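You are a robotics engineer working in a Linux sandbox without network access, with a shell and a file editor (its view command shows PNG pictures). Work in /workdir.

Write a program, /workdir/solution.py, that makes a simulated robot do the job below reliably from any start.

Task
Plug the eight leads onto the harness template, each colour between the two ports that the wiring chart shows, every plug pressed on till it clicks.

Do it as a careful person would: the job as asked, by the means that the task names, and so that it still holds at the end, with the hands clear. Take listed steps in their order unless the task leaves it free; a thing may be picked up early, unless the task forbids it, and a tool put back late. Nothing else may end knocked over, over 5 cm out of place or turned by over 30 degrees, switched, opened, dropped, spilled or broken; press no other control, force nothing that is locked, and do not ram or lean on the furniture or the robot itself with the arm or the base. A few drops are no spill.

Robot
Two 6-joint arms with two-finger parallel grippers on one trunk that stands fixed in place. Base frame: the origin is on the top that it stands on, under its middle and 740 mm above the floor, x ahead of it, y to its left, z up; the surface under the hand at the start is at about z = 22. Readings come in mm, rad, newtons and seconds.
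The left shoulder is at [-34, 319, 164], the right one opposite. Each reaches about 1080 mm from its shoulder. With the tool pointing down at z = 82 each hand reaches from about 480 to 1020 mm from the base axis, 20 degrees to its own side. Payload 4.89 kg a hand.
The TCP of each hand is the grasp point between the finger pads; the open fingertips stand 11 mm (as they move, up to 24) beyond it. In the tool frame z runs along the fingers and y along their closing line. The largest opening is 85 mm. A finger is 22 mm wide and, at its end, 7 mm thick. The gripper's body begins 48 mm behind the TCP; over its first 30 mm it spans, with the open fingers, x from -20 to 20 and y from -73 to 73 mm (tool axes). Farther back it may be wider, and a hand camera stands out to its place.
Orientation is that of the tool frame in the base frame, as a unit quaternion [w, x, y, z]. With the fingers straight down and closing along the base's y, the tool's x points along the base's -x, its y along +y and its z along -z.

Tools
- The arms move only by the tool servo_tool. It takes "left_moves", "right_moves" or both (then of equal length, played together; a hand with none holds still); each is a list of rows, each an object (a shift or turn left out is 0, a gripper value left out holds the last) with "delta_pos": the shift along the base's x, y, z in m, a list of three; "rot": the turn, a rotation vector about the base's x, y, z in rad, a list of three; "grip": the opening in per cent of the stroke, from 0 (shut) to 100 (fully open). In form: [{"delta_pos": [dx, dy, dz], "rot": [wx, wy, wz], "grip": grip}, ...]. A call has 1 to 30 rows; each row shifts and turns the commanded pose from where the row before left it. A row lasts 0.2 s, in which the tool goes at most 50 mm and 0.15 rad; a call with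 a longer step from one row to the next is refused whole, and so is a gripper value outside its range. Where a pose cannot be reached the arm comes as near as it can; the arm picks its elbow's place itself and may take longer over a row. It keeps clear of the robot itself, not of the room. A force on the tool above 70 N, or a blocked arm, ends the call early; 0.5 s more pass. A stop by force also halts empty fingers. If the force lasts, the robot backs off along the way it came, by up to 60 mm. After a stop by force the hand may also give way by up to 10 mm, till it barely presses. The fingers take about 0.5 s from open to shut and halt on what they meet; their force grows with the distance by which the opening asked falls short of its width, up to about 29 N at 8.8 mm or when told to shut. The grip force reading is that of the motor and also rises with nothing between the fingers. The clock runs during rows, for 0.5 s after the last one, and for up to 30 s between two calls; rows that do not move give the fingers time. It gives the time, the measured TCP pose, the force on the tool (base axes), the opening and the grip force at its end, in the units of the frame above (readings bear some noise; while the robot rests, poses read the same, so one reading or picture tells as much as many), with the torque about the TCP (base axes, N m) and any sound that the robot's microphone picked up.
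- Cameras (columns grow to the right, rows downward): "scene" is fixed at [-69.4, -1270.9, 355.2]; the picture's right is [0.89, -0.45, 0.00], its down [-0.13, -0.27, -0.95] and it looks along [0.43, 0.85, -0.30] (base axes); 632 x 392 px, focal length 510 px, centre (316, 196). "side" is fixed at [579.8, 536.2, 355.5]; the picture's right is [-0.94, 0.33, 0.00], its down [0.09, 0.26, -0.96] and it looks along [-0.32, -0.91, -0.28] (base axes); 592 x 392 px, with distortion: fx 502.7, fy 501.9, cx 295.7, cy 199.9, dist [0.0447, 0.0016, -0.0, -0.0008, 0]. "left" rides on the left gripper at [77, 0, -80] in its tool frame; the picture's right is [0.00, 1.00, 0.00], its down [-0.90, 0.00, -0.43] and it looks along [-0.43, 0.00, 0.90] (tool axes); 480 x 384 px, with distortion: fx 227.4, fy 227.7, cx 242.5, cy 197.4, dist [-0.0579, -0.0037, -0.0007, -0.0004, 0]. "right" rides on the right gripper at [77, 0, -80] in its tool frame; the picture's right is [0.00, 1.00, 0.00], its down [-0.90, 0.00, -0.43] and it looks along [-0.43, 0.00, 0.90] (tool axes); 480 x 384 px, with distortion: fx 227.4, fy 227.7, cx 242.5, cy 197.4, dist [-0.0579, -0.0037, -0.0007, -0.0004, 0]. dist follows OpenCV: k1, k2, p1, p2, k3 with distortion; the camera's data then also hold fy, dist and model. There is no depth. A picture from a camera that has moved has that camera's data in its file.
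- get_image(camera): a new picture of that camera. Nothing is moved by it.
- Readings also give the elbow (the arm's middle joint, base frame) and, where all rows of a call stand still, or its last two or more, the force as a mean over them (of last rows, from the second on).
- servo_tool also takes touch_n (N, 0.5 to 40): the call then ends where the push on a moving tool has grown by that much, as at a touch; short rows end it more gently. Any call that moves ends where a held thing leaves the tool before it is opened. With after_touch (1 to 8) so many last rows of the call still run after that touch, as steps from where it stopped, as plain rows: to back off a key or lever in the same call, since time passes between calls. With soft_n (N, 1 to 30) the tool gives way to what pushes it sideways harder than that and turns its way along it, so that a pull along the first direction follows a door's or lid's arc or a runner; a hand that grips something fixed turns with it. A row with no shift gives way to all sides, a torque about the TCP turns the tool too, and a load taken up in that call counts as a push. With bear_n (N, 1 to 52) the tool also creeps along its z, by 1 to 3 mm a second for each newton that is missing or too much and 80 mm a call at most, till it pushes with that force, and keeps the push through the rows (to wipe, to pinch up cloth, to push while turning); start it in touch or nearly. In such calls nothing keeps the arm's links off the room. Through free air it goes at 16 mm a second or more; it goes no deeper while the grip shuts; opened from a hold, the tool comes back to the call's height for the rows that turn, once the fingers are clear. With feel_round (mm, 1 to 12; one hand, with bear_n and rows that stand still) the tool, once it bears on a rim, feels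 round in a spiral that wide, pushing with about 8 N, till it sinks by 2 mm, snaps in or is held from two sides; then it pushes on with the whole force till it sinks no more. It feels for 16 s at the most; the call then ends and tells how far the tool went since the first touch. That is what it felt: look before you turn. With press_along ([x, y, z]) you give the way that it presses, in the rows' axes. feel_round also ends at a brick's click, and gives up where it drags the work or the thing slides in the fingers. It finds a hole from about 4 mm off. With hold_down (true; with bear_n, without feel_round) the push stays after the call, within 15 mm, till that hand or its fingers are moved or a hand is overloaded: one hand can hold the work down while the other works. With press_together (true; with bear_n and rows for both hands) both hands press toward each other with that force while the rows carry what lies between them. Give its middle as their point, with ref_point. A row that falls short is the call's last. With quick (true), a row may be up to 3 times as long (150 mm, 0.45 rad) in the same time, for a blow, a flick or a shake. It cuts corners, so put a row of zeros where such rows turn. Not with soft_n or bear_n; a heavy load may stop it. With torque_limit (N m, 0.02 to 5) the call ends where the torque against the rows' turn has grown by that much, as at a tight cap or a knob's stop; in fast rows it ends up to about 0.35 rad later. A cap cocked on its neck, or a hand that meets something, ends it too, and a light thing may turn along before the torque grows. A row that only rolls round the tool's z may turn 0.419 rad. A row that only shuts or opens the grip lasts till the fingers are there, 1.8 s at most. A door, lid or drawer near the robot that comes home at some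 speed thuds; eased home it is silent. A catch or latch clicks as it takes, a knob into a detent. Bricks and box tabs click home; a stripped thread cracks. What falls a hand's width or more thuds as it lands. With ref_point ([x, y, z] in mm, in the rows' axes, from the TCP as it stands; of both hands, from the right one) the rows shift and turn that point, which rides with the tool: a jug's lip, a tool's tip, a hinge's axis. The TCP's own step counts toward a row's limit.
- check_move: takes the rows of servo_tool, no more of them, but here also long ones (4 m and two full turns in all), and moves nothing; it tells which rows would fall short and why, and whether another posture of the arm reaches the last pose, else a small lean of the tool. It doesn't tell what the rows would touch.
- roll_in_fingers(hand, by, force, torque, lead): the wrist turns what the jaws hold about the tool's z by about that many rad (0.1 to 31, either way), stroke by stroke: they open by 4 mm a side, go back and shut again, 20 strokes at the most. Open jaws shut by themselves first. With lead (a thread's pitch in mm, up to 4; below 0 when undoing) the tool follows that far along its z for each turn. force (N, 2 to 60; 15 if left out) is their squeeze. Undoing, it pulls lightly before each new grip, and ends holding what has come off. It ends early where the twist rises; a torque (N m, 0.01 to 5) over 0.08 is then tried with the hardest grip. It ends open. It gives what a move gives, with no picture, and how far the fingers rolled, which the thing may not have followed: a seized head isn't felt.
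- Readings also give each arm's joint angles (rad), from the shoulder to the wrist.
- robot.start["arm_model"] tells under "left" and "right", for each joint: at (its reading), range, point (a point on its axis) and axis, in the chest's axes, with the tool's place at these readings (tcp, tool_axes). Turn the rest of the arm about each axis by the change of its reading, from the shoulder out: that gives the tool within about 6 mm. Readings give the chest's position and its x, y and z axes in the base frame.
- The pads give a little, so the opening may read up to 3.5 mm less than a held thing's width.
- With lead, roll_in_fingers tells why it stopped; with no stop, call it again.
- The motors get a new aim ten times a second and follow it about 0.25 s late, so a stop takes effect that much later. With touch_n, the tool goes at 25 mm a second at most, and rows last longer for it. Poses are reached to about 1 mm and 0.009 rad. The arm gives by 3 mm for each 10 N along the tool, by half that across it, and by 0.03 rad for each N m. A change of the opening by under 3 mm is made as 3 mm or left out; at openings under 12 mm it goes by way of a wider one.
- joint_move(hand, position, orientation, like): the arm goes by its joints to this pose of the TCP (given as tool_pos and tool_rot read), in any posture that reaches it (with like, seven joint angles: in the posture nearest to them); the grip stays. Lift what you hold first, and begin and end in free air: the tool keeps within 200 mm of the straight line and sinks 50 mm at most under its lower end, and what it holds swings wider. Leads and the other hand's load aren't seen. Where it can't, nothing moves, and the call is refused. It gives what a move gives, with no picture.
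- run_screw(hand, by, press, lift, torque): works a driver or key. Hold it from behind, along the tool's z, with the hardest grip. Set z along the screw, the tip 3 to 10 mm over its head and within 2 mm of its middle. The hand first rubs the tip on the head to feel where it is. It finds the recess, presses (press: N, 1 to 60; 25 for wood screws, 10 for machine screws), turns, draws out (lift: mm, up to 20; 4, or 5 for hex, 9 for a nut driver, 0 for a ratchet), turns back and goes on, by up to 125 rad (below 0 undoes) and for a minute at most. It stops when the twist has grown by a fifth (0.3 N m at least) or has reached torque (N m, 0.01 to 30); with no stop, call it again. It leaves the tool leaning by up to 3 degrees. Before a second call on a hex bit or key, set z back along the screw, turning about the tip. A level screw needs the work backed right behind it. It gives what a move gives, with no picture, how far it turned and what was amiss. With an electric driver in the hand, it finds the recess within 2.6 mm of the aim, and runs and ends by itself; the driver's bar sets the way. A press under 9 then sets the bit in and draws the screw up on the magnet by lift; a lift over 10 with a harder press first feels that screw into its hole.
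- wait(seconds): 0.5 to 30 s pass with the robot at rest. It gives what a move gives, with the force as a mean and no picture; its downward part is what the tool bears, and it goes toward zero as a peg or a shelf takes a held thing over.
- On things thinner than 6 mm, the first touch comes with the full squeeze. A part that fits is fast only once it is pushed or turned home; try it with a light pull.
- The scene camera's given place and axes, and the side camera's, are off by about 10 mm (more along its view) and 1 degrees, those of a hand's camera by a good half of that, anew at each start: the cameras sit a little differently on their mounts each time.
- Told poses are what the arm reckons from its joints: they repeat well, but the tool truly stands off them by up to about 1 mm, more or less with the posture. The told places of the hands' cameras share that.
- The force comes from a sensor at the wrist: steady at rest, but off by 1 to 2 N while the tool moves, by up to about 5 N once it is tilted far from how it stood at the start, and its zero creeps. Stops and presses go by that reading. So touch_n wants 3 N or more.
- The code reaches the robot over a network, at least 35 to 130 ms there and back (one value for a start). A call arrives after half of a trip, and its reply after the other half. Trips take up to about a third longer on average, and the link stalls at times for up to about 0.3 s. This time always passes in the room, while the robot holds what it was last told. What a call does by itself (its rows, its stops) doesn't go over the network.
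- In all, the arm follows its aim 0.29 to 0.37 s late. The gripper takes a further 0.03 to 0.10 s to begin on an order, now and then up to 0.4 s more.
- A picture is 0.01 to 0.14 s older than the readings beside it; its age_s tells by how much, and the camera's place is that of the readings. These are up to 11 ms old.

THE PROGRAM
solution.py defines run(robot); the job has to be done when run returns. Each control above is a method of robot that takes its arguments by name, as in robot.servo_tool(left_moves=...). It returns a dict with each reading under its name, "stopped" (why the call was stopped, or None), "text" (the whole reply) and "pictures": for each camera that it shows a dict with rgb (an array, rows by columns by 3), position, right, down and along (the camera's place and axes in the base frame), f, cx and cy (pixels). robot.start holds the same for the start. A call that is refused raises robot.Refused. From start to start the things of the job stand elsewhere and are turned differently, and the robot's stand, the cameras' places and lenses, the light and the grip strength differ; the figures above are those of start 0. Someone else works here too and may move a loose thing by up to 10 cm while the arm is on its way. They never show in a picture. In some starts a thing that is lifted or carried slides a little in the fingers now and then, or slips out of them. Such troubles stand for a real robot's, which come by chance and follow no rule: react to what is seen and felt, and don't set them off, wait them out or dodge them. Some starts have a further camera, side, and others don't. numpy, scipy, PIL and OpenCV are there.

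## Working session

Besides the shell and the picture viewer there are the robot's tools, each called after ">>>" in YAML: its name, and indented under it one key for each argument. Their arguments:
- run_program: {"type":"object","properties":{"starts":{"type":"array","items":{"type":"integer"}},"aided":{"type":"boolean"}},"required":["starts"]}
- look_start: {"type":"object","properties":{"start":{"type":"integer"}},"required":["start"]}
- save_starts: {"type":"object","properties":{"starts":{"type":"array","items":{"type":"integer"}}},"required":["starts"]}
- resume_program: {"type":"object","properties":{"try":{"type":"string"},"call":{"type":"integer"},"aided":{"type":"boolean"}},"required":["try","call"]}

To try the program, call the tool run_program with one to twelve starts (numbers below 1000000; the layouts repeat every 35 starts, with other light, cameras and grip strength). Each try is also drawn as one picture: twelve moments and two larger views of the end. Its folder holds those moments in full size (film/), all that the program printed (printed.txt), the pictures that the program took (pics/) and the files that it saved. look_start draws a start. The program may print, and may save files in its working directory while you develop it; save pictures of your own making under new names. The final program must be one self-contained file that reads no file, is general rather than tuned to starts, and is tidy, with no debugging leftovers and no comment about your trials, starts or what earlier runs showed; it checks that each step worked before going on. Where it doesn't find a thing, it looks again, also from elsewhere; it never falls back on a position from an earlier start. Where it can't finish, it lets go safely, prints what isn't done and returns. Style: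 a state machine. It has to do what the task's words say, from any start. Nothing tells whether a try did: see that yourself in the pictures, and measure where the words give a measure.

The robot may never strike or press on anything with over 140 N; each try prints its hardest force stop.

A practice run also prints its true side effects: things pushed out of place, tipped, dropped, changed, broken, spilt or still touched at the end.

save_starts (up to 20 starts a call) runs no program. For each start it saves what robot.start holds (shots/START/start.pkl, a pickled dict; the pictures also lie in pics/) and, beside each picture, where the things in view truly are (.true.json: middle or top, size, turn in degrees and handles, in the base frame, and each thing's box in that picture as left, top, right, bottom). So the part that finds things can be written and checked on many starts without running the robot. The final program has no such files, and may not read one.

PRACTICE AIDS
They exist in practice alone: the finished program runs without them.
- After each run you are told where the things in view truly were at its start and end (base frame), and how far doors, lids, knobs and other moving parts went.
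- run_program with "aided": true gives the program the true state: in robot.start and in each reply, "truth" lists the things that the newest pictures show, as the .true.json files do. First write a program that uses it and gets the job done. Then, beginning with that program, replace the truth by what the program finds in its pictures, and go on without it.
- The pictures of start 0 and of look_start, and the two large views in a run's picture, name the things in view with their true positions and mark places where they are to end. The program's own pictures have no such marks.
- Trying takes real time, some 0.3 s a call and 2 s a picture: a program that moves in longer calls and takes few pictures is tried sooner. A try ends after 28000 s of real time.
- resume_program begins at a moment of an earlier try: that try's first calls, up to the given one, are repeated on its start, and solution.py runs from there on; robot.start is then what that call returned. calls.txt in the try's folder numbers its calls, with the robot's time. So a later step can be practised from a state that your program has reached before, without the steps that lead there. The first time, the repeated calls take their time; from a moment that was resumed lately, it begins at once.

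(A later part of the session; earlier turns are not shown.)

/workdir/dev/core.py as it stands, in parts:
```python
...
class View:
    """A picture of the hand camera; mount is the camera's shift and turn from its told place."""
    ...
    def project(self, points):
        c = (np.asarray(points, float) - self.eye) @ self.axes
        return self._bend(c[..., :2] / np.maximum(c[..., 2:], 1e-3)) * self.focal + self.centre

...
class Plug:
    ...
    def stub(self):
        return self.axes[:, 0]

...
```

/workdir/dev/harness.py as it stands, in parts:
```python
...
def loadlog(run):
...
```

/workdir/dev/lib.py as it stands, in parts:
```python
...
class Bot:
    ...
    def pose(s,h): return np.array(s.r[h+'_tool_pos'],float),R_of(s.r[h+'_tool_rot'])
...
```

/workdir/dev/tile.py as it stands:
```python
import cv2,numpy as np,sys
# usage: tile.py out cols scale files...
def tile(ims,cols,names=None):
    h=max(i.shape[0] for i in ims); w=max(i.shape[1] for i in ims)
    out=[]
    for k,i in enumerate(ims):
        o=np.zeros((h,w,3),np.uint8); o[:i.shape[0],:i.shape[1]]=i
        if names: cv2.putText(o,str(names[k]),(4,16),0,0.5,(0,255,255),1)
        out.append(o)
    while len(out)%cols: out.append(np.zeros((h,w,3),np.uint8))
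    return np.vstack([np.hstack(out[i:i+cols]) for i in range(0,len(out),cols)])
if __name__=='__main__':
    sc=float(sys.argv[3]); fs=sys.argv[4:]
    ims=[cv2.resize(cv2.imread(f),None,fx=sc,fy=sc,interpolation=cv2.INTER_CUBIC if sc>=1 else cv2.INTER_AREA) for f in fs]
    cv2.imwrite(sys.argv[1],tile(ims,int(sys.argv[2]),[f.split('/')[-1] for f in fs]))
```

```bash
cd /workdir/runs; cat > ../dev/tr.py <<'E'
import sys,re
for a in sys.argv[1:]:
    run,lo,hi=a.split(':'); n=0; print('--',a)
    for l in open(f'/workdir/runs/{run.replace("_","_start")}/trace.txt'):
        if l[0].isdigit(): n=int(l.split()[0])
        if int(lo)<=n<=int(hi) and not l.strip().endswith('pic') and not l.startswith(('# ==','# snap','# opt')):
            l=re.sub(r"\[?'stops so far[^']*'\]?|\(right hand\)|'press_along': \[0, 0, -1\]|the force on the tool|\(the readings[^)]*\)",'',l)
            l=re.sub(r'^(\d+) [\d.]+ ',r'\1 ',l); l=re.sub(r'M \[[^]]*\] ','',l); l=re.sub(r'(\.\d)\d+',r'\1',l)
            print(re.sub(' +',' ',l).strip()[:170])
E
python ../dev/tr.py 017_52:84:103 017_51:96:109 017_51:350:363 017_54:56:78 017_52:523:528
```

```text
-- 017_52:84:103
85 5 {'touch_n': 5} [226.7, -541.2, 70.1] F [-1.4, 0.1, -0.4] op 16.0 31.1 ['head pan, tilt: [-0.8, 1.1]']
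86 3 {'bear_n': 18.3, 'feel_round': 4, } [228.3, -537.5, 63.2] F [-2.6, 1.0, 7.8] op 16.0 30.8 stopped in row 3 : it sank and bears again, or is held from two sides ['the
# felt [-2.1 -1.2 5.5] 0
87 1 [228.3, -537.5, 63.2] F [-1.1, -0.1, -0.1] op 25.5 0.1 ['head pan, tilt: [-0.8, 1.1]']
88 3 [228.8, -538.1, 95.6] F [-1.2, 0.3, -0.9] op 25.5 0.0 ['head pan, tilt: [-0.8, 1.1]']
89 7 [224.5, -542.8, 85.0] F [0.3, 0.3, -0.0] op 0.0 25.1 ['head pan, tilt: [-0.8, 1.1]']
90 8 {'touch_n': 5} [225.0, -542.9, 75.3] F [0.4, -0.4, 0.8] op 0.0 24.7 stopped in row 7 : TOUCH ['head pan, tilt: [-0.8, 1.1]']
# top 4.9
91 1 [224.8, -542.6, 75.3] F [1.2, -0.8, 5.6] op 0.0 20.9 ['head pan, tilt: [-0.8, 1.1]']
92 1 [225.0, -543.0, 75.2] F [-0.6, 2.4, 11.6] op 0.0 20.8 ['head pan, tilt: [-0.8, 1.1]']
93 1 [225.1, -543.0, 75.2] F [0.0, 2.4, 17.1] op 0.0 21.1 ['head pan, tilt: [-0.8, 1.1]']
94 1 [225.2, -543.3, 74.9] F [0.4, 3.3, 22.2] op 0.0 21.2 ['head pan, tilt: [-0.8, 1.1]']
95 1 [225.3, -543.3, 74.9] F [0.2, 3.2, 22.0] op 0.0 20.7 ['head pan, tilt: [-0.8, 1.1]']
96 1 [225.3, -543.3, 74.9] F [0.1, 3.1, 22.1] op 0.0 21.6 ['head pan, tilt: [-0.8, 1.1]']
97 1 [225.3, -543.3, 74.9] F [0.2, 3.0, 22.2] op 0.0 21.1 ['head pan, tilt: [-0.8, 1.1]']
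98 1 [225.3, -543.3, 74.9] F [0.3, 3.1, 21.9] op 0.0 21.5 ['head pan, tilt: [-0.8, 1.1]']
99 1 [225.3, -543.3, 74.9] F [0.1, 3.1, 21.8] op 0.0 20.9 ['head pan, tilt: [-0.8, 1.1]']
100 1 [225.3, -543.3, 74.8] F [0.1, 3.1, 22.2] op 0.0 21.3 ['head pan, tilt: [-0.8, 1.1]']
101 1 [225.3, -543.3, 74.8] F [0.0, 3.2, 21.8] op 0.0 20.8 ['head pan, tilt: [-0.8, 1.1]']
102 1 [225.3, -543.3, 74.8] F [0.2, 3.1, 22.0] op 0.0 21.3 ['head pan, tilt: [-0.8, 1.1]']
103 1 [225.3, -543.3, 74.8] F [0.0, 3.3, 22.1] op 0.0 20.9 ['head pan, tilt: [-0.8, 1.1]']
# !! PRESS red the arm fell short
-- 017_51:96:109
96 5 [349.6, -541.9, 86.3] F [0.3, 0.0, -0.3] op 0.0 32.0
97 8 {'touch_n': 5} [350.0, -542.2, 77.7] F [0.4, 0.4, 0.6] op 0.0 29.5 stopped in row 6 : TOUCH
# top 6.2
98 1 [350.3, -542.2, 77.6] F [0.0, 1.1, 5.6] op 0.0 30.0
99 1 [350.1, -542.1, 77.5] F [0.4, 2.0, 10.8] op 0.0 30.0
100 1 [351.0, -542.2, 76.6] F [-1.0, 2.7, 15.9] op 0.0 30.3
101 1 [350.9, -542.1, 76.1] F [-1.0, 3.4, 18.8] op 0.0 29.3
102 1 [350.8, -542.2, 76.1] F [-1.5, 4.9, 24.4] op 0.0 29.7
103 1 [351.0, -542.0, 75.7] F [-1.9, 5.3, 27.3] op 0.0 29.6
104 1 [351.1, -542.5, 75.6] F [-2.2, 7.5, 33.7] op 0.0 29.8
105 1 [351.6, -542.0, 75.0] F [-3.0, 8.4, 38.5] op 0.0 30.1
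106 1 [351.5, -541.9, 74.8] F [-3.2, 10.5, 40.3] op 0.0 29.5
107 1 [351.6, -541.8, 74.7] F [-4.0, 10.9, 43.1] op 0.0 29.3
108 1 [351.5, -541.2, 74.1] F [-4.3, 13.8, 46.9] op 0.0 30.1
109 3 [350.8, -540.4, 71.8] F [1.0, 0.5, 1.2] op 0.0 31.8 stopped in row 1 : passed its limit at 70 N ['heard: snap',
# !! PRESS red stopped in row 1 : passed its limit at 70 N ; the commanded pose is now the me
-- 017_51:350:363
350 1 [275.2, -229.5, 68.7] F [1.2, 0.0, 13.4] op 0.0 32.7
351 1 [276.6, -229.4, 67.5] F [-3.4, 1.0, -4.3] op 0.0 32.5
352 1 [274.6, -230.4, 58.9] F [0.6, -0.3, -0.6] op 0.0 31.8
353 1 [274.6, -230.5, 58.3] F [0.0, -0.2, 3.0] op 0.0 32.4
354 1 [274.6, -230.5, 58.3] F [-2.3, -1.3, 9.2] op 0.0 32.2
355 1 [274.6, -230.5, 58.3] F [-4.0, -1.7, 15.5] op 0.0 31.7
356 1 [274.6, -230.5, 58.3] F [-5.9, -2.4, 21.7] op 0.0 32.0
357 1 [274.6, -230.5, 58.2] F [-7.6, -2.9, 27.6] op 0.0 32.7
358 1 [274.6, -230.5, 58.2] F [-9.1, -3.5, 33.8] op 0.0 32.5
359 1 [274.6, -230.5, 58.2] F [-10.7, -4.1, 40.0] op 0.0 32.4
360 1 [274.6, -230.5, 58.2] F [-11.6, -4.2, 42.9] op 0.0 32.2
361 1 [274.6, -230.5, 58.2] F [-12.2, -4.6, 46.1] op 0.0 32.2
362 3 [274.9, -230.5, 58.2] F [-19.9, -4.2, 43.5] op 0.0 32.1
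363 3 [276.9, -229.6, 58.3] F [0.1, 2.0, 1.4] op 0.0 32.6 stopped in row 2 : passed its limit at 99 N
# !! PRESS green stopped in row 2 : passed its limit at 99 N ; the commanded pose is now the me
-- 017_54:56:78
56 7 [350.1, -225.9, 91.6] F [0.0, 0.1, 0.2] op 15.6 33.7
58 5 {'touch_n': 5} [350.4, -226.6, 69.1] F [-0.5, -1.2, -0.1] op 15.6 33.7 stopped in row 5 : TOUCH
59 3 {'bear_n': 20.2, 'feel_round': 4, } [351.7, -230.2, 61.4] F [-2.5, -2.2, 8.5] op 15.6 33.8 stopped in row 3 : it sank and bears again, or is held from two sides ['th
# felt [-4.3 -2.2 6.1] 0
60 1 [351.7, -230.2, 61.4] F [-0.3, -0.1, 0.2] op 26.4 0.1
61 3 [351.5, -230.3, 93.7] F [-0.2, 0.3, 0.5] op 26.4 0.0
62 3 [349.2, -230.5, 86.4] F [0.0, -0.4, 0.0] op 0.0 27.6
63 8 {'touch_n': 5} [350.0, -230.3, 70.8] F [-0.8, -0.2, 1.9] op 0.0 27.4 stopped in row 8 : TOUCH
# top -0.1
64 1 [350.0, -230.4, 70.7] F [-2.1, -0.4, 6.9] op 0.0 24.4
65 1 [350.0, -230.3, 70.7] F [-3.5, -0.5, 12.7] op 0.0 23.8
66 1 [350.1, -230.2, 70.7] F [-4.9, -0.6, 18.5] op 0.0 24.4
67 1 [350.1, -230.2, 70.6] F [-6.5, -1.2, 24.3] op 0.0 24.1
68 1 [350.1, -230.1, 70.6] F [-7.8, -1.2, 30.3] op 0.0 23.9
69 1 [350.1, -230.1, 70.6] F [-9.5, -1.5, 35.8] op 0.0 24.0
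70 1 [350.2, -230.1, 70.5] F [-10.2, -1.5, 38.7] op 0.0 23.6
71 1 [350.2, -230.1, 70.5] F [-10.9, -1.8, 42.0] op 0.0 24.4
72 1 [350.2, -230.1, 70.5] F [-11.6, -2.0, 44.5] op 0.0 24.0
73 1 [350.1, -230.1, 70.5] F [-9.7, -0.4, 46.6] op 0.0 24.0
74 3 [351.5, -229.4, 70.8] F [-16.8, -1.1, 45.7] op 0.0 23.5
75 3 [350.6, -228.8, 70.7] F [-6.9, -10.4, 39.7] op 0.0 23.4
76 3 [350.0, -229.9, 70.6] F [3.3, -2.0, 37.0] op 0.0 23.8
77 3 [350.3, -231.9, 70.8] F [-9.7, 5.7, 40.7] op 0.0 23.9
# pressed [-9.7 5.7 40.7] [ 350.3 -231.8 46.5] 0
78 6 [349.6, -234.4, 105.9] F [-0.3, -0.2, 0.3] op 0.0 27.5
# !! PRESS white the plug did not click
-- 017_52:523:528
523 4 [381.7, -359.6, 143.3] F [-0.5, 0.1, -1.1] op 85.2 0.1 ['head pan, tilt: [-0.8, 1.1]']
# stray white 0.8 [ 284.2 -245.3 30.1]
# plan white grasp [ 284.2 -245.3 25.2 0. 0. ] op 36.0 beta 0.0 stub 0.0 cost 1.2
525 12 [283.4, -246.1, 85.4] F [-0.3, 0.0, -0.9] op 36.0 0.0 ['head pan, tilt: [-0.8, 1.1]']
526 8 {'touch_n': 6} [284.2, -245.2, 50.1] F [0.0, -0.2, -0.1] op 36.0 0.1 stopped in row 8 : TOUCH ['head pan, tilt: [-0.8, 1.1]']
527 1 [285.9, -244.8, 53.7] F [-1.5, -1.0, 5.5] op 16.5 0.1 stopped in row 1 : passed its limit at 127 N ['head pan, tilt: [-0.8, 1.1]',
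```

```bash
cd /workdir/dev; grep -h "^# real" ../runs/017_*/trace.txt | tr '\n' ';'; cat > wk.py <<'E'
import sys,glob,re,cv2,numpy as np,core,collections
from core import *
from harness import loadlog
from tile import tile
np.set_printoptions(suppress=True,precision=1,linewidth=200)
rows=[];ims=[]
for d in sorted(glob.glob('../runs/017_start*')+glob.glob('../runs/015_start*')):
    try: L,P=loadlog(d)
    except Exception: continue
    cal=[e[2] for e in L if e[0]=='cal']
    if not cal: continue
    for i,e in enumerate(L):
        if e[0]!='plan': continue
        c,plug,g,p=e[2]
        if not g.cover or plug.tilt<60: continue
        nxt=[]
        for f in L[i+1:]:
            if f[0]=='plan': break
            if f[0] in('snap','exam'): nxt.append(f)
        tags=[f[2][0] for f in nxt if f[0]=='snap']
        ex=[f[2][3] for f in nxt if f[0]=='exam' and f[2][0]==c and f[2][3] is not None]
        res='hold' if tags[:1]==['gripped'] and tags[1:2]!=['trouble'] else 'lost' if tags[:1]==['gripped'] else 'miss'
        if res=='hold' and 'set' in tags: res='stood' if any(x.tilt<25 for x in ex) else 'fell'
        el=np.degrees(np.arcsin(plug.stub[2]))
        rows.append((d[8:],c,el,g.pose[4],g.cover,res))
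        if res in('miss','lost') and d[8:11]=='017' and len(ims)<30 and len(rows)%2:
            sn=[f for f in nxt if f[0]=='snap'][0][2][2]; before=[f for f in L[:i] if f[0]=='exam' and f[2][3] is not None and (f[2][3].middle==plug.middle).all()][-1][2][2][-1]
            for n in (before,sn):
                v=View(P[n],cal[0][1]); cc=v.project(plug.middle); s=95/(30*227/np.linalg.norm(plug.middle-v.eye))
                im=cv2.warpAffine(P[n]['rgb'][:,:,::-1].copy(),np.array([[s,0,95-s*cc[0]],[0,s,95-s*cc[1]]]),(190,190),flags=cv2.INTER_CUBIC)
                cv2.putText(im,f'{d[17:]} {n} e{el:.0f} p{g.pose[4]:.0f} {res}',(2,12),0,0.4,(0,255,255),1); ims.append(im)
T=collections.defaultdict(collections.Counter)
for r in rows: T[('e<0' if r[2]<0 else 'e<20' if r[2]<20 else 'e<45' if r[2]<45 else 'e>45','neg' if r[3]<0 else 'pos')][r[5]]+=1
for k in sorted(T): print(k,dict(T[k]))
cv2.imwrite('a.png',tile(ims,10))
E
python wk.py
```

```text
# real 2967 cpu 65 sim 1743.6;# real 2430 cpu 59 sim 1402.5;# real 2929 cpu 79 sim 1801.6;# real 3548 cpu 117 sim 2147.8;# real 2845 cpu 75 sim 1737.0;# real 3454 cpu 76 sim 2079.1;# real 3994 cpu 166 sim 2829.2;# real 3015 cpu 62 sim 1733.0;# real 3804 cpu 116 sim 2245.2;# real 3141 cpu 64 sim 1851.9;# real 2387 cpu 46 sim 1359.5;# real 2878 cpu 62 sim 1749.2;('e<0', 'neg') {'stood': 11, 'fell': 6, 'lost': 3, 'hold': 5, 'miss': 1}
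('e<0', 'pos') {'stood': 2, 'lost': 2, 'fell': 1, 'miss': 2}
('e<20', 'neg') {'stood': 19, 'lost': 6, 'fell': 8, 'miss': 7, 'hold': 2}
('e<20', 'pos') {'miss': 6, 'stood': 8, 'lost': 1, 'fell': 1, 'hold': 1}
('e<45', 'neg') {'stood': 9, 'lost': 4, 'miss': 6, 'fell': 1}
('e<45', 'pos') {'miss': 7, 'lost': 1, 'stood': 2}
('e>45', 'neg') {'stood': 7, 'lost': 3, 'fell': 5, 'miss': 3}
('e>45', 'pos') {'fell': 3, 'stood': 6, 'lost': 2, 'hold': 1}
```

View /workdir/dev/a.png

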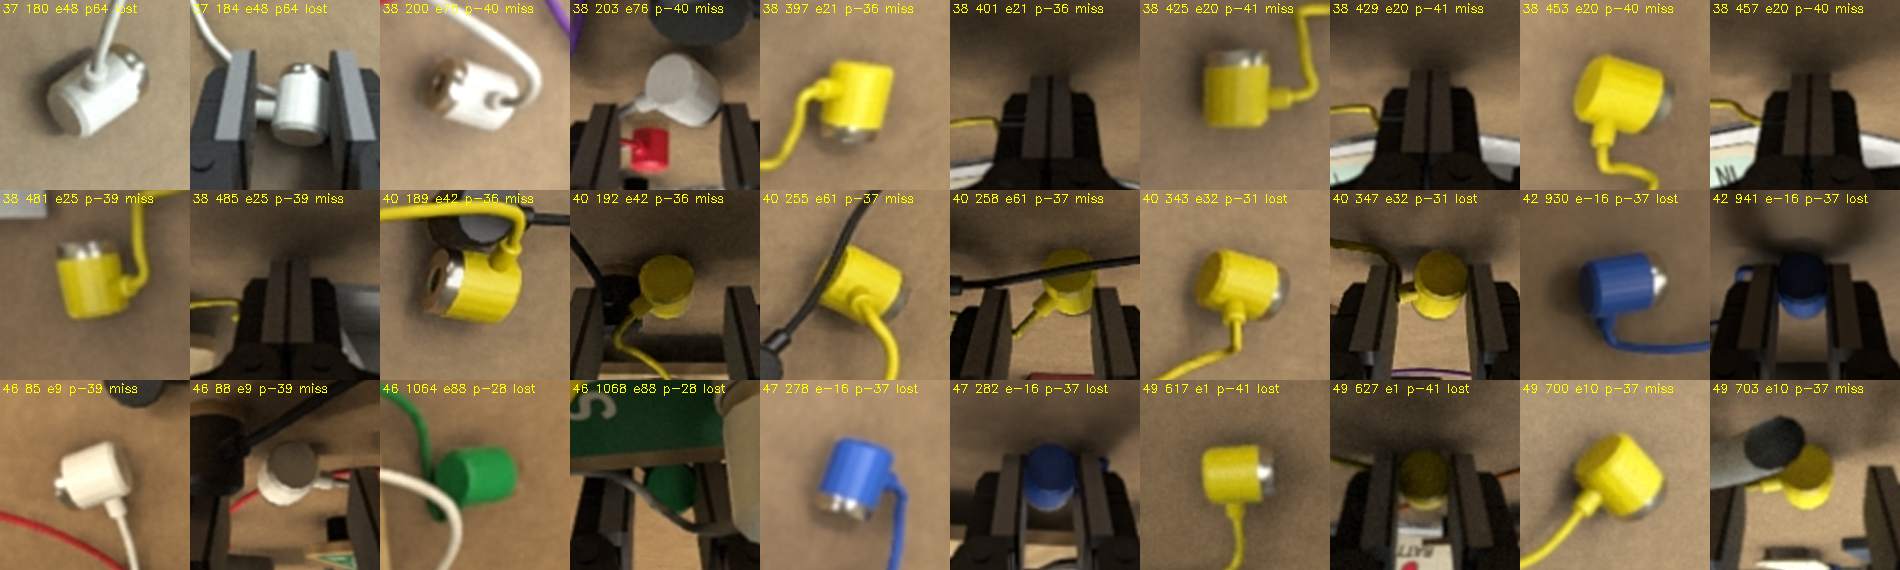

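```bash
cd /workdir/dev; ls; wc -l parts/*; cat parts/p1_base.py parts/p4_arm.py
```

```text
H.npy
__pycache__
a.png
b.png
b108.png
b65.png
ba0.py
build.py
cal010.pkl
cal_all.py
cam.py
cm.py
cm2.py
cm3.py
cm4.py
col.py
core.py
crops.py
crops2.py
dry.py
e1.py
e2.py
e3.py
e4.py
e5.py
e6.py
e7.py
e8.py
ed.py
f1.py
f2.py
f3.py
f4.py
f5.py
final.py
final_solution.py
harness.py
kin.py
lib.py
m0.png
m1.png
m16.png
m2.png
mont.py
parts
pv.py
q0.pkl
sn2.py
snaps.py
st1.py
st2.py
stereo.py
stub.py
t1.py
t10.py
t11.py
t12.py
t13.py
t14.py
t15.py
t16.py
t17.py
t18.py
t19.py
t2.py
t20.py
t21.py
t22.py
t23.py
t24.out
t24.py
t3.py
t4.py
t5.py
t6.py
t7.py
t8.py
t9.py
tile.py
tr.py
viz.py
wk.py
zv.py
  155 parts/p1_base.py
  272 parts/p2_colour.py
  183 parts/p3_board.py
  268 parts/p4_arm.py
  275 parts/p5_look.py
  275 parts/p6_plan.py
  453 parts/p7_job.py
 1881 total
"""Plugs the eight leads onto the harness template as the wiring chart shows.

Lengths are in mm, angles in degrees unless a name says otherwise, places in the base frame.
The right hand does the work and its camera the looking; the left hand keeps out of the way.
A pose is [x, y, z, yaw, pitch] of the point midway between the shut fingertips.
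"""
import itertools
from dataclasses import dataclass, field
from enum import Enum, auto

import cv2
import numpy as np
from scipy.ndimage import gaussian_filter1d, map_coordinates
from scipy.optimize import brentq, least_squares, linear_sum_assignment
from scipy.spatial.transform import Rotation

# ---------------------------------------------------------------- the things

# Template, in its own frame: origin in the middle of its top, x toward the pickups.
PORTS = {
    "battery": (-96, -156), "jack": (-96, -72), "tone": (-96, 6),
    "volume out": (-96, 72), "volume t": (-96, 114), "volume in": (-96, 156),
    "preamp 9v": (-20, -156), "preamp out": (-20, -114), "preamp in": (-20, -72),
    "switch out": (-20, 30), "switch b": (-20, 72), "switch m": (-20, 114), "switch n": (-20, 156),
    "bridge": (58, -122), "middle": (58, 0), "neck": (58, 122),
}
OUTLINE = (-131, 132, -186, 186)
PANELS = [(-124, -52, 50, 178), (-46, 26, 8, 178), (-46, 26, -178, -50)]
PARTS = [(-80, -52, -167, -109), (-80, -53, -86, -57), (-78, -54, -6, 18), (-78, -54, 66, 90),
         (7, 21, 40, 102), (7, 20, -172, -127),
         (87, 113, -164, -80), (87, 113, -42, 42), (87, 113, 80, 164)]
LEVER = (10, 18, 66, 76)
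BOARD_TOP, PARTS_TOP, LEVER_TOP = 22.0, 41.0, 52.0
DISC_RADIUS, DISC_TOP, PIN_TOP = 9.0, 26.0, 34.1

# Plug: heights count from its mouth; the cord leaves it sideways through a stub.
RADIUS, HEIGHT, COLLAR_RADIUS, COLLAR_HEIGHT = 8.0, 20.0, 7.0, 4.0
BODY_MIDDLE = (HEIGHT + COLLAR_HEIGHT) / 2
STUB_HEIGHT, STUB_RADIUS, STUB_REACH, CORD_RADIUS = 13.0, 2.3, 14.0, 1.3

# Lead: how much longer it is than its ports are apart, how far out its hanging end swings from the held one,
# and how far that end is dragged to stand it up.
SLACK, OVERHANG, DRAG = 108.0, 37.0, 30.0

# Gripper.
TIP, STROKE, FINGER_HALF_WIDTH, FINGER_THICKNESS = 24.3, 85.0, 11.0, 7.0
UP = np.array([0.0, 0.0, 1.0])

RELEASE = 26.0                             # the opening that lets go of a plug
HOVER = 36.0                               # the height of a plug's mouth over its port before it goes on
HARDEST_PUSH = 50.0                        # N
PATIENCE, ALL_PATIENCE = 12, 50            # the setbacks after which a lead is left, and the whole job
PARKED = np.array([400.0, 400.0, 380.0])   # where the left hand waits


# ---------------------------------------------------------------- geometry

def unit(v):
    return v / (np.linalg.norm(v, axis=-1, keepdims=True) + 1e-9)


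def wrap(angle):
    return (angle + 180.0) % 360.0 - 180.0


def heading(v):
    return np.degrees(np.arctan2(v[..., 1], v[..., 0]))


def level(angle):
    """The horizontal unit vector with that heading."""
    a = np.radians(angle)
    return np.stack([np.cos(a), np.sin(a), np.zeros_like(a)], -1)


def spin(angle):
    return Rotation.from_euler("z", angle, degrees=True).as_matrix()


def tool_axes(pose):
    """Columns x, y, z of the tool. With pitch above 0 the wrist leans toward the yaw's heading."""
    pose = np.asarray(pose, float)
    ahead, pitch = level(pose[..., 3]), np.radians(pose[..., 4:5])
    return np.stack([-ahead * np.cos(pitch) + UP * np.sin(pitch), np.cross(UP, ahead),
                     -ahead * np.sin(pitch) - UP * np.cos(pitch)], -1)


def shifted(pose, by):
    return np.r_[pose[:3] + by, pose[3:]]


def segment_distance(points, a, b):
    along = b - a
    share = np.clip(((points - a) * along).sum(-1) / ((along * along).sum(-1) + 1e-9), 0, 1)
    return np.linalg.norm(points - a - share[..., None] * along, axis=-1)


def ramp(value, low, high):
    return np.clip((value - low) / (high - low), 0, 1)


def disc(radius):
    r = int(np.ceil(radius))
    return (np.hypot(*np.mgrid[-r:r + 1, -r:r + 1]) <= radius + 0.01).astype(np.uint8)


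class View:
    """A picture of the hand camera; mount is the camera's shift and turn from its told place."""

    def __init__(self, picture, mount=None):
        self.picture, self.rgb = picture, picture["rgb"]
        u, _, vt = np.linalg.svd(np.array([picture[k] for k in ("right", "down", "along")], float).T)
        mount = np.zeros(6) if mount is None else mount
        self.eye = np.array(picture["position"], float) + u @ vt @ mount[:3]
        self.axes = u @ vt @ Rotation.from_rotvec(mount[3:]).as_matrix()
        self.focal = np.array([picture["f"], picture.get("fy", picture["f"])])
        self.centre = np.array([picture["cx"], picture["cy"]])
        self.lens = np.array(picture.get("dist", np.zeros(5)), float)

    def _bend(self, p):
        k1, k2, p1, p2, k3 = self.lens
        x, y = p[..., 0], p[..., 1]
        r2 = np.minimum(x * x + y * y, 3.0)
        gain = 1 + r2 * (k1 + r2 * (k2 + r2 * k3))
        return np.stack([x * gain + 2 * p1 * x * y + p2 * (r2 + 2 * x * x),
                         y * gain + 2 * p2 * x * y + p1 * (r2 + 2 * y * y)], -1)

    def project(self, points):
        c = (np.asarray(points, float) - self.eye) @ self.axes
        return self._bend(c[..., :2] / np.maximum(c[..., 2:], 1e-3)) * self.focal + self.centre

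    def ray(self, pixels):
        bent = (np.asarray(pixels, float) - self.centre) / self.focal
        p = bent
        for _ in range(10):
            p = p + bent - self._bend(p)
        return unit(np.concatenate([p, np.ones_like(p[..., :1])], -1) @ self.axes.T)

    def at_height(self, pixels, z):
        ray = self.ray(pixels)
        return self.eye + ray * (z - self.eye[2]) / ray[..., 2:]

    def sample(self, points, image=None):
        """The picture's values at a grid of points."""
        pixels = np.clip(self.project(points), -9, 999).astype(np.float32)
        image = self.rgb if image is None else image
        return cv2.remap(image, pixels[..., 0], pixels[..., 1], cv2.INTER_LINEAR)

    def shows(self, points):
        """Whether points fall in the part of the picture that the open fingers leave free."""
        column, row = np.moveaxis(self.project(points), -1, 0)
        height, width = self.rgb.shape[:2]
        free = (row < 212) | ((row < 340) & (abs(column - self.centre[0]) < 55))
        return free & (row > 2) & (row < height - 3) & (column > 2) & (column < width - 3)


# ---------------------------------------------------------------- the arm and the room

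UPPER_ARM, FOREARM, WRIST_SIDE, WRIST_LINK, WRIST_BACK = 425.0, 392.0, 133.5, 100.0, 242.0
CAMERA = np.array([77.0, 0.0, -80.0 - TIP])
# The mast on the trunk and the parked left arm, as rods: one end, the other end, the distance to keep.
TRUNK = [((-15, 0, 0), (-150, 0, 900), 54), ((106, 290, 0), (-85, 220, 540), 135)]


def hand_points(opening):
    """Points over the hand's surface, in tool axes from the fingertips."""
    inner = opening / 2
    outer = inner + FINGER_THICKNESS
    rings = [(0, 11, inner), (0, 11, outer), (-5, 9, outer + 6), (-15, 10, outer + 6), (-28, 11, outer + 6),
             (-38, 12, outer + 12), (-52, 18, max(outer + 26, 48)), (-72, 20, 64 + opening / 9),
             (-100, 22, 64 + opening / 9)]
    points = [(x * half, side * y, z) for z, half, y in rings for side in (-1, 1) for x in (-1, -0.5, 0, 0.5, 1)]
    points += [(x * 21, y, -72) for x in (-1, 1) for y in (-35, 0, 35)]
    points += [(*(out[:2] * r), z) for z, r in ((-100, 36), (-140, 48), (-190, 42), (-235, 46))
               for out in level(np.arange(0, 360, 45.0))]
    points += [CAMERA + (x, y, z) for x, z in ((-13, -4), (15, 9), (26, -16), (0, -28)) for y in (-16, 16)]
    return np.array(points, float)


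class Arm:
    """Joint angles of the right arm at poses, and how far it then stays from itself."""

    def __init__(self, start):
        model = start["arm_model"]["right"]
        self.shoulder = np.array(start["chest position"], float) + model["point"][0]
        self.limits = np.array(model["range"], float)[[0, 1, 3, 4, 5, 6]]

    def bearing(self, point):
        """The yaw at which the last joint is about in the middle of its range."""
        away = point[..., :2] - self.shoulder[:2]
        side = WRIST_SIDE / np.maximum(np.linalg.norm(away, axis=-1), 240)
        return heading(away) - np.degrees(np.arcsin(side))

    def solve(self, poses):
        """Gives the joints' least margin (rad), the least margin to the arm itself, and the wrist's balls."""
        axes, tips = tool_axes(poses), poses[:, :3] - self.shoulder
        tool_x, tool_y, tool_z = np.moveaxis(axes, -1, 0)
        wrist = tips - (WRIST_BACK + TIP) * tool_z
        radius = np.linalg.norm(wrist[:, :2], axis=1)
        first = np.radians(heading(wrist)) - np.arcsin(WRIST_SIDE / np.maximum(radius, WRIST_SIDE))
        out = level(np.degrees(first))
        side = np.cross(UP, out)
        link = unit(np.cross(tool_z, side))
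        knuckle = wrist - WRIST_LINK * link
        x, z = (knuckle * out).sum(1), knuckle[:, 2]
        bend = np.clip((x * x + z * z - UPPER_ARM ** 2 - FOREARM ** 2) / (2 * UPPER_ARM * FOREARM), -1, 1)
        third = np.arccos(bend)
        second = np.pi / 2 - np.arctan2(z, x) - np.arctan2(FOREARM * np.sin(third), UPPER_ARM + FOREARM * bend)
        fourth = np.arctan2(link[:, 2], (link * out).sum(1)) + second + third
        fifth = np.arccos(np.clip((tool_z * side).sum(1), -1, 1))
        nominal = np.degrees(first) - poses[:, 3]
        sixth = np.degrees(np.arctan2((link * tool_y).sum(1), -(link * tool_x).sum(1)))
        joints = np.stack([first, second, third, fourth, fifth, np.radians(nominal + wrap(sixth - nominal))], 1)
        slack = np.minimum(joints - self.limits[:, 0], self.limits[:, 1] - joints).min(1)
        slack = np.minimum(slack, np.minimum(np.sin(fifth) - 0.4, (radius - 165) / 100))

        joint = 138 * side
        elbow = joint + UPPER_ARM * (out * np.sin(second)[:, None] + UP * np.cos(second)[:, None])
        local = np.array([(0, s * y, z) for s in (-1, 1) for y, z in ((48, -24), (60, -59), (60, -89))]
                         + [(82, 0, -115), (0, 0, -114), (0, 0, -170), (0, 0, -229)], float)
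        balls = np.stack([knuckle, knuckle - 60 * side, knuckle - 127 * side], 1)
        parts = np.concatenate([tips[:, None] + local @ np.swapaxes(axes, 1, 2), balls], 1)
        sizes = np.array([42] * 6 + [42, 85, 85, 85] + [90] * 3)
        gaps = [segment_distance(parts, a[:, None], b[:, None]) - sizes - r for a, b, r in (
            (0 * joint - UP * self.shoulder[2], 0 * joint, 62), (0 * joint, joint, 60), (joint, elbow, 55))]
        gaps.append(segment_distance(parts[:, :10], (elbow - 131 * side)[:, None], balls[:, 2:]) - sizes[:10] - 34)
        balls = np.concatenate([wrist[:, None], balls], 1)
        rods = [(joint, elbow, 50), (elbow + 9 * side, elbow - 111 * side, 55), (elbow - 131 * side, balls[:, 3], 38),
                (balls[:, 1], balls[:, 3], 40), (wrist, tips - 60 * tool_z, 45)]
        for a, b, size in rods:
            points = np.linspace(a, b, 8, axis=1) + self.shoulder
            gaps += [segment_distance(points, np.array(foot), np.array(top)) - size - r for foot, top, r in TRUNK]
        return slack, np.hstack(gaps).min(1), balls + self.shoulder


class Room:
    """What stands on the bench, as maps of the distance to things of a few heights."""
    BOX, STEP = (-60, 800, -1000, 320), 1.5

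    def __init__(self):
        self.grid = box_grid(self.BOX, self.STEP)
        self.layers, self.planes = {}, []

    def cells(self, points):
        index = np.rint((points[..., :2] - (self.BOX[0], self.BOX[2])) / self.STEP).astype(int)
        return tuple(np.clip(index[..., k], 0, self.grid.shape[k] - 1) for k in (0, 1))

    def distances(self, mask):
        cells = np.minimum(cv2.distanceTransform((~mask).astype(np.uint8), cv2.DIST_L2, 5), 400)
        return (cells - 0.5) * self.STEP

    def put(self, name, top, mask):
        self.layers[name] = top, self.distances(mask)

    def put_posts(self, name, top, radius, places):
        mask = np.zeros(self.grid.shape[:2], bool)
        if len(places):
            mask[self.cells(np.array(places))] = True
        self.layers[name] = top, self.distances(mask) + self.STEP / 2 - radius

    def put_board(self, board):
        local = (self.grid - board[:3]) @ spin(board[3])
        self.put("board", BOARD_TOP, in_box(local, OUTLINE))
        self.put("parts", PARTS_TOP, np.any([in_box(local, p) for p in PARTS], 0))
        self.put("lever", LEVER_TOP, in_box(local, LEVER))

    def beside(self, name, points):
        """Level distance of points from the things of one map."""
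        return self.layers[name][1][self.cells(points)]

    def gap(self, points, skip=()):
        """Distance of points from the nearest thing; below 0 inside one. The bench itself is left out."""
        cells, gap = self.cells(points), np.full(points.shape[:-1], 300.0)
        for name, (top, layer) in self.layers.items():
            if name not in skip:
                beside, above = layer[cells], points[..., 2] - top
                gap = np.minimum(gap, np.where((beside > 0) & (above > 0), np.hypot(beside, above),
                                               np.maximum(beside, above)))
        for solid in self.planes:
            gap = np.minimum(gap, np.max([points @ normal - offset for normal, offset in solid], 0))
        return gap


class Stuck(Exception):
    """A step did not go as planned; the state machine looks again and goes on."""


class Hand:
    """Moves the right hand along ways that are checked against the arm and the room."""

    def __init__(self, robot):
        self.robot, self.reply = robot, robot.start
        self.arm, self.room = Arm(robot.start), Room()
        self.mount, self.opening = np.zeros(6), STROKE
        self.clicks = self.pops = 0
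        self.pose = np.zeros(5)
        self.pose[3] = self.arm.bearing(np.array(self.reply["right_tool_pos"], float))
        self.follow()

    def measured(self):
        w, x, y, z = self.reply["right_tool_rot"]
        axes = Rotation.from_quat([x, y, z, w]).as_matrix()
        return np.array(self.reply["right_tool_pos"], float) + TIP * axes[:, 2], axes

    def follow(self):
        """Takes the measured pose for the commanded one, as the robot does after a stop."""
        tip, self.axes = self.measured()
        yaw = self.pose[3] + wrap(heading(self.axes[:, 1]) - 90 - self.pose[3])
        self.pose = np.r_[tip, yaw, np.degrees(np.arctan2(self.axes[2, 0], -self.axes[2, 2]))]

    @property
    def force(self):
        return np.array(self.reply.get("right_mean force", self.reply["right_contact_force"]), float)

    @property
    def width(self):
        return self.reply["right_opening"]

    def nearest_turn(self, place, yaw):
        """That yaw as the last joint can take it at that place."""
        middle = self.arm.bearing(place)
        return middle + wrap(yaw - middle)

    def margin(self, poses, opening, skip=()):
        """The room (mm) left around the hand and arm at each pose; below 0 the pose is not to be taken."""
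        poses = np.atleast_2d(poses)
        slack, own, balls = self.arm.solve(poses)
        local = hand_points(opening)
        points = poses[:, None, :3] + local @ np.swapaxes(tool_axes(poses), 1, 2)
        allowance = np.clip(-local[:, 2] * 0.06 - 1, 0, 8)
        bench = np.where(local[:, 2] < -20, points[..., 2], 300 * points[..., 2])
        gap = np.minimum(self.room.gap(points, skip), bench) - allowance
        wrist = np.minimum(self.room.gap(balls, skip), balls[..., 2]) - 68
        return np.min([gap.min(1), wrist.min(1), own, (slack - 0.06) * 100], 0)

    def steps(self, way, speed=240.0, rate=40.0):
        """The poses of the rows that follow a way at that many mm/s and degrees/s."""
        poses = []
        for a, b in zip(way, way[1:]):
            angle = np.hypot(*(b - a)[3:])
            travel = np.linalg.norm((b - a)[:3]) + np.radians(angle) * TIP
            poses += list(np.linspace(a, b, int(max(travel / speed, angle / rate) / 0.2) + 2)[1:])
        return np.array(poses)

    def listen(self, reply):
        sounds = " ".join(line for line in reply["text"].splitlines() if "heard" in line)
        self.clicks += sounds.count("snap")
        self.pops += sounds.count("pop")
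        return reply

    def send(self, rows, **options):
        self.reply = self.listen(self.robot.servo_tool(right_moves=rows, **options))
        if self.reply["stopped"] or "bear_n" in options:
            self.follow()
        return self.reply["stopped"]

    def move(self, *way, speed=240.0, rate=40.0, opening=None, rest=0, **options):
        """Follows the way unchecked. Only a touch that was asked for may stop it; tells whether one did."""
        poses = self.steps([self.pose] + [np.array(p, float) for p in way], speed, rate)
        # The force reading shifts as the tool turns, so a call that feels for a touch turns by little.
        turned = np.cumsum(np.hypot(*np.diff(np.vstack([self.pose, poses]), axis=0)[:, 3:].T)) * ("touch_n" in options)
        parts = [part for run in np.split(poses, np.flatnonzero(np.diff(turned // 35)) + 1)
                 for part in np.array_split(run, -(-len(run) // 26))]
        for part in parts:
            rows = []
            for pose in part:
                axes = tool_axes(pose)
                shift = pose[:3] - self.pose[:3] - TIP * (axes - self.axes)[:, 2]
                rows.append({"delta_pos": list(shift / 1000),
                             "rot": list(Rotation.from_matrix(axes @ self.axes.T).as_rotvec())})
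                self.pose, self.axes = pose, axes
            if opening is not None:
                rows[0]["grip"], self.opening, opening = 100 * opening / STROKE, opening, None
            stopped = self.send(rows + [{}] * rest * (part is parts[-1]), **options)
            if stopped and "as much as was asked" in stopped:
                return True
            if stopped:
                raise Stuck(stopped)
        tip, axes = self.measured()
        off = np.linalg.norm(tip - self.pose[:3]) + 50 * np.linalg.norm(axes - self.axes)
        if rest or off > 25:
            self.follow()
        if off > 25:
            raise Stuck("the arm fell short")
        return False

    def grip(self, opening):
        self.opening = min(opening, STROKE)
        self.send([{"grip": 100 * self.opening / STROKE}])

    def look(self):
        return View(self.listen(self.robot.get_image(camera="right"))["pictures"]["right"], self.mount)

    def route(self, goal, opening, lowest=70.0, over_board=None):
        """The shortest clear way to a pose by up, across and down, by way of one more pose if need be."""
        here, ways = self.pose, [[]]
        middle = (here + goal) / 2
        outward = unit((middle[:3] - self.arm.shoulder) * [1, 1, 0])
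        for height in (lowest, lowest + 30, lowest + 80, lowest + 150):
            a, b = (np.r_[p[:2], max(p[2], height), p[3:]] for p in (here, goal))
            ways.append([a, b])
            for out, pitch in itertools.product((0, 40, 90, 160, -60), (middle[4], 0, 25)):
                via = np.r_[(a + b)[:3] / 2 + out * outward, middle[3], pitch]
                ways += [[a, via, b], [a, np.r_[via[:3], a[3], pitch], np.r_[via[:3], b[3], pitch], b]]
        for out, pitch in itertools.product((40, 90, 160), (0, 25)):
            a, b = (np.r_[p[:3] + out * unit((p[:3] - self.arm.shoulder) * [1, 1, 0]), p[3:]] for p in (here, goal))
            a[2], b[2] = max(a[2], lowest), max(b[2], lowest)
            ways.append([a, np.r_[a[:4], pitch], np.r_[b[:4], pitch], b])
        ways = [self.steps([here] + way + [goal], 60, 25) for way in ways], ways
        ends = self.margin([here, goal], opening)
        for poses, way in sorted(zip(*ways), key=lambda pair: len(pair[0])):
            near = [np.linalg.norm(poses[:, :3] - p[:3], axis=1) + np.hypot(*(poses - p)[:, 3:].T) for p in (here, goal)]
            need = np.minimum(5, np.minimum(ends[0] - 1 + near[0] / 12, ends[1] - 1 + near[1] / 12))
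            if over_board and (poses[self.room.beside("board", poses) < 0, 2] < over_board).any():
                continue
            if (self.margin(poses, opening) >= need).all():
                return [p for p, before in zip(way + [goal], [here] + way) if abs(p - before).max() > 1e-6] or [goal]
        raise Stuck("no clear way")

    def travel(self, goal, opening=None, lowest=70.0, **options):
        width = max(self.width, opening or 0)
        return self.move(*self.route(np.array(goal, float), width, lowest), opening=opening, **options)
```

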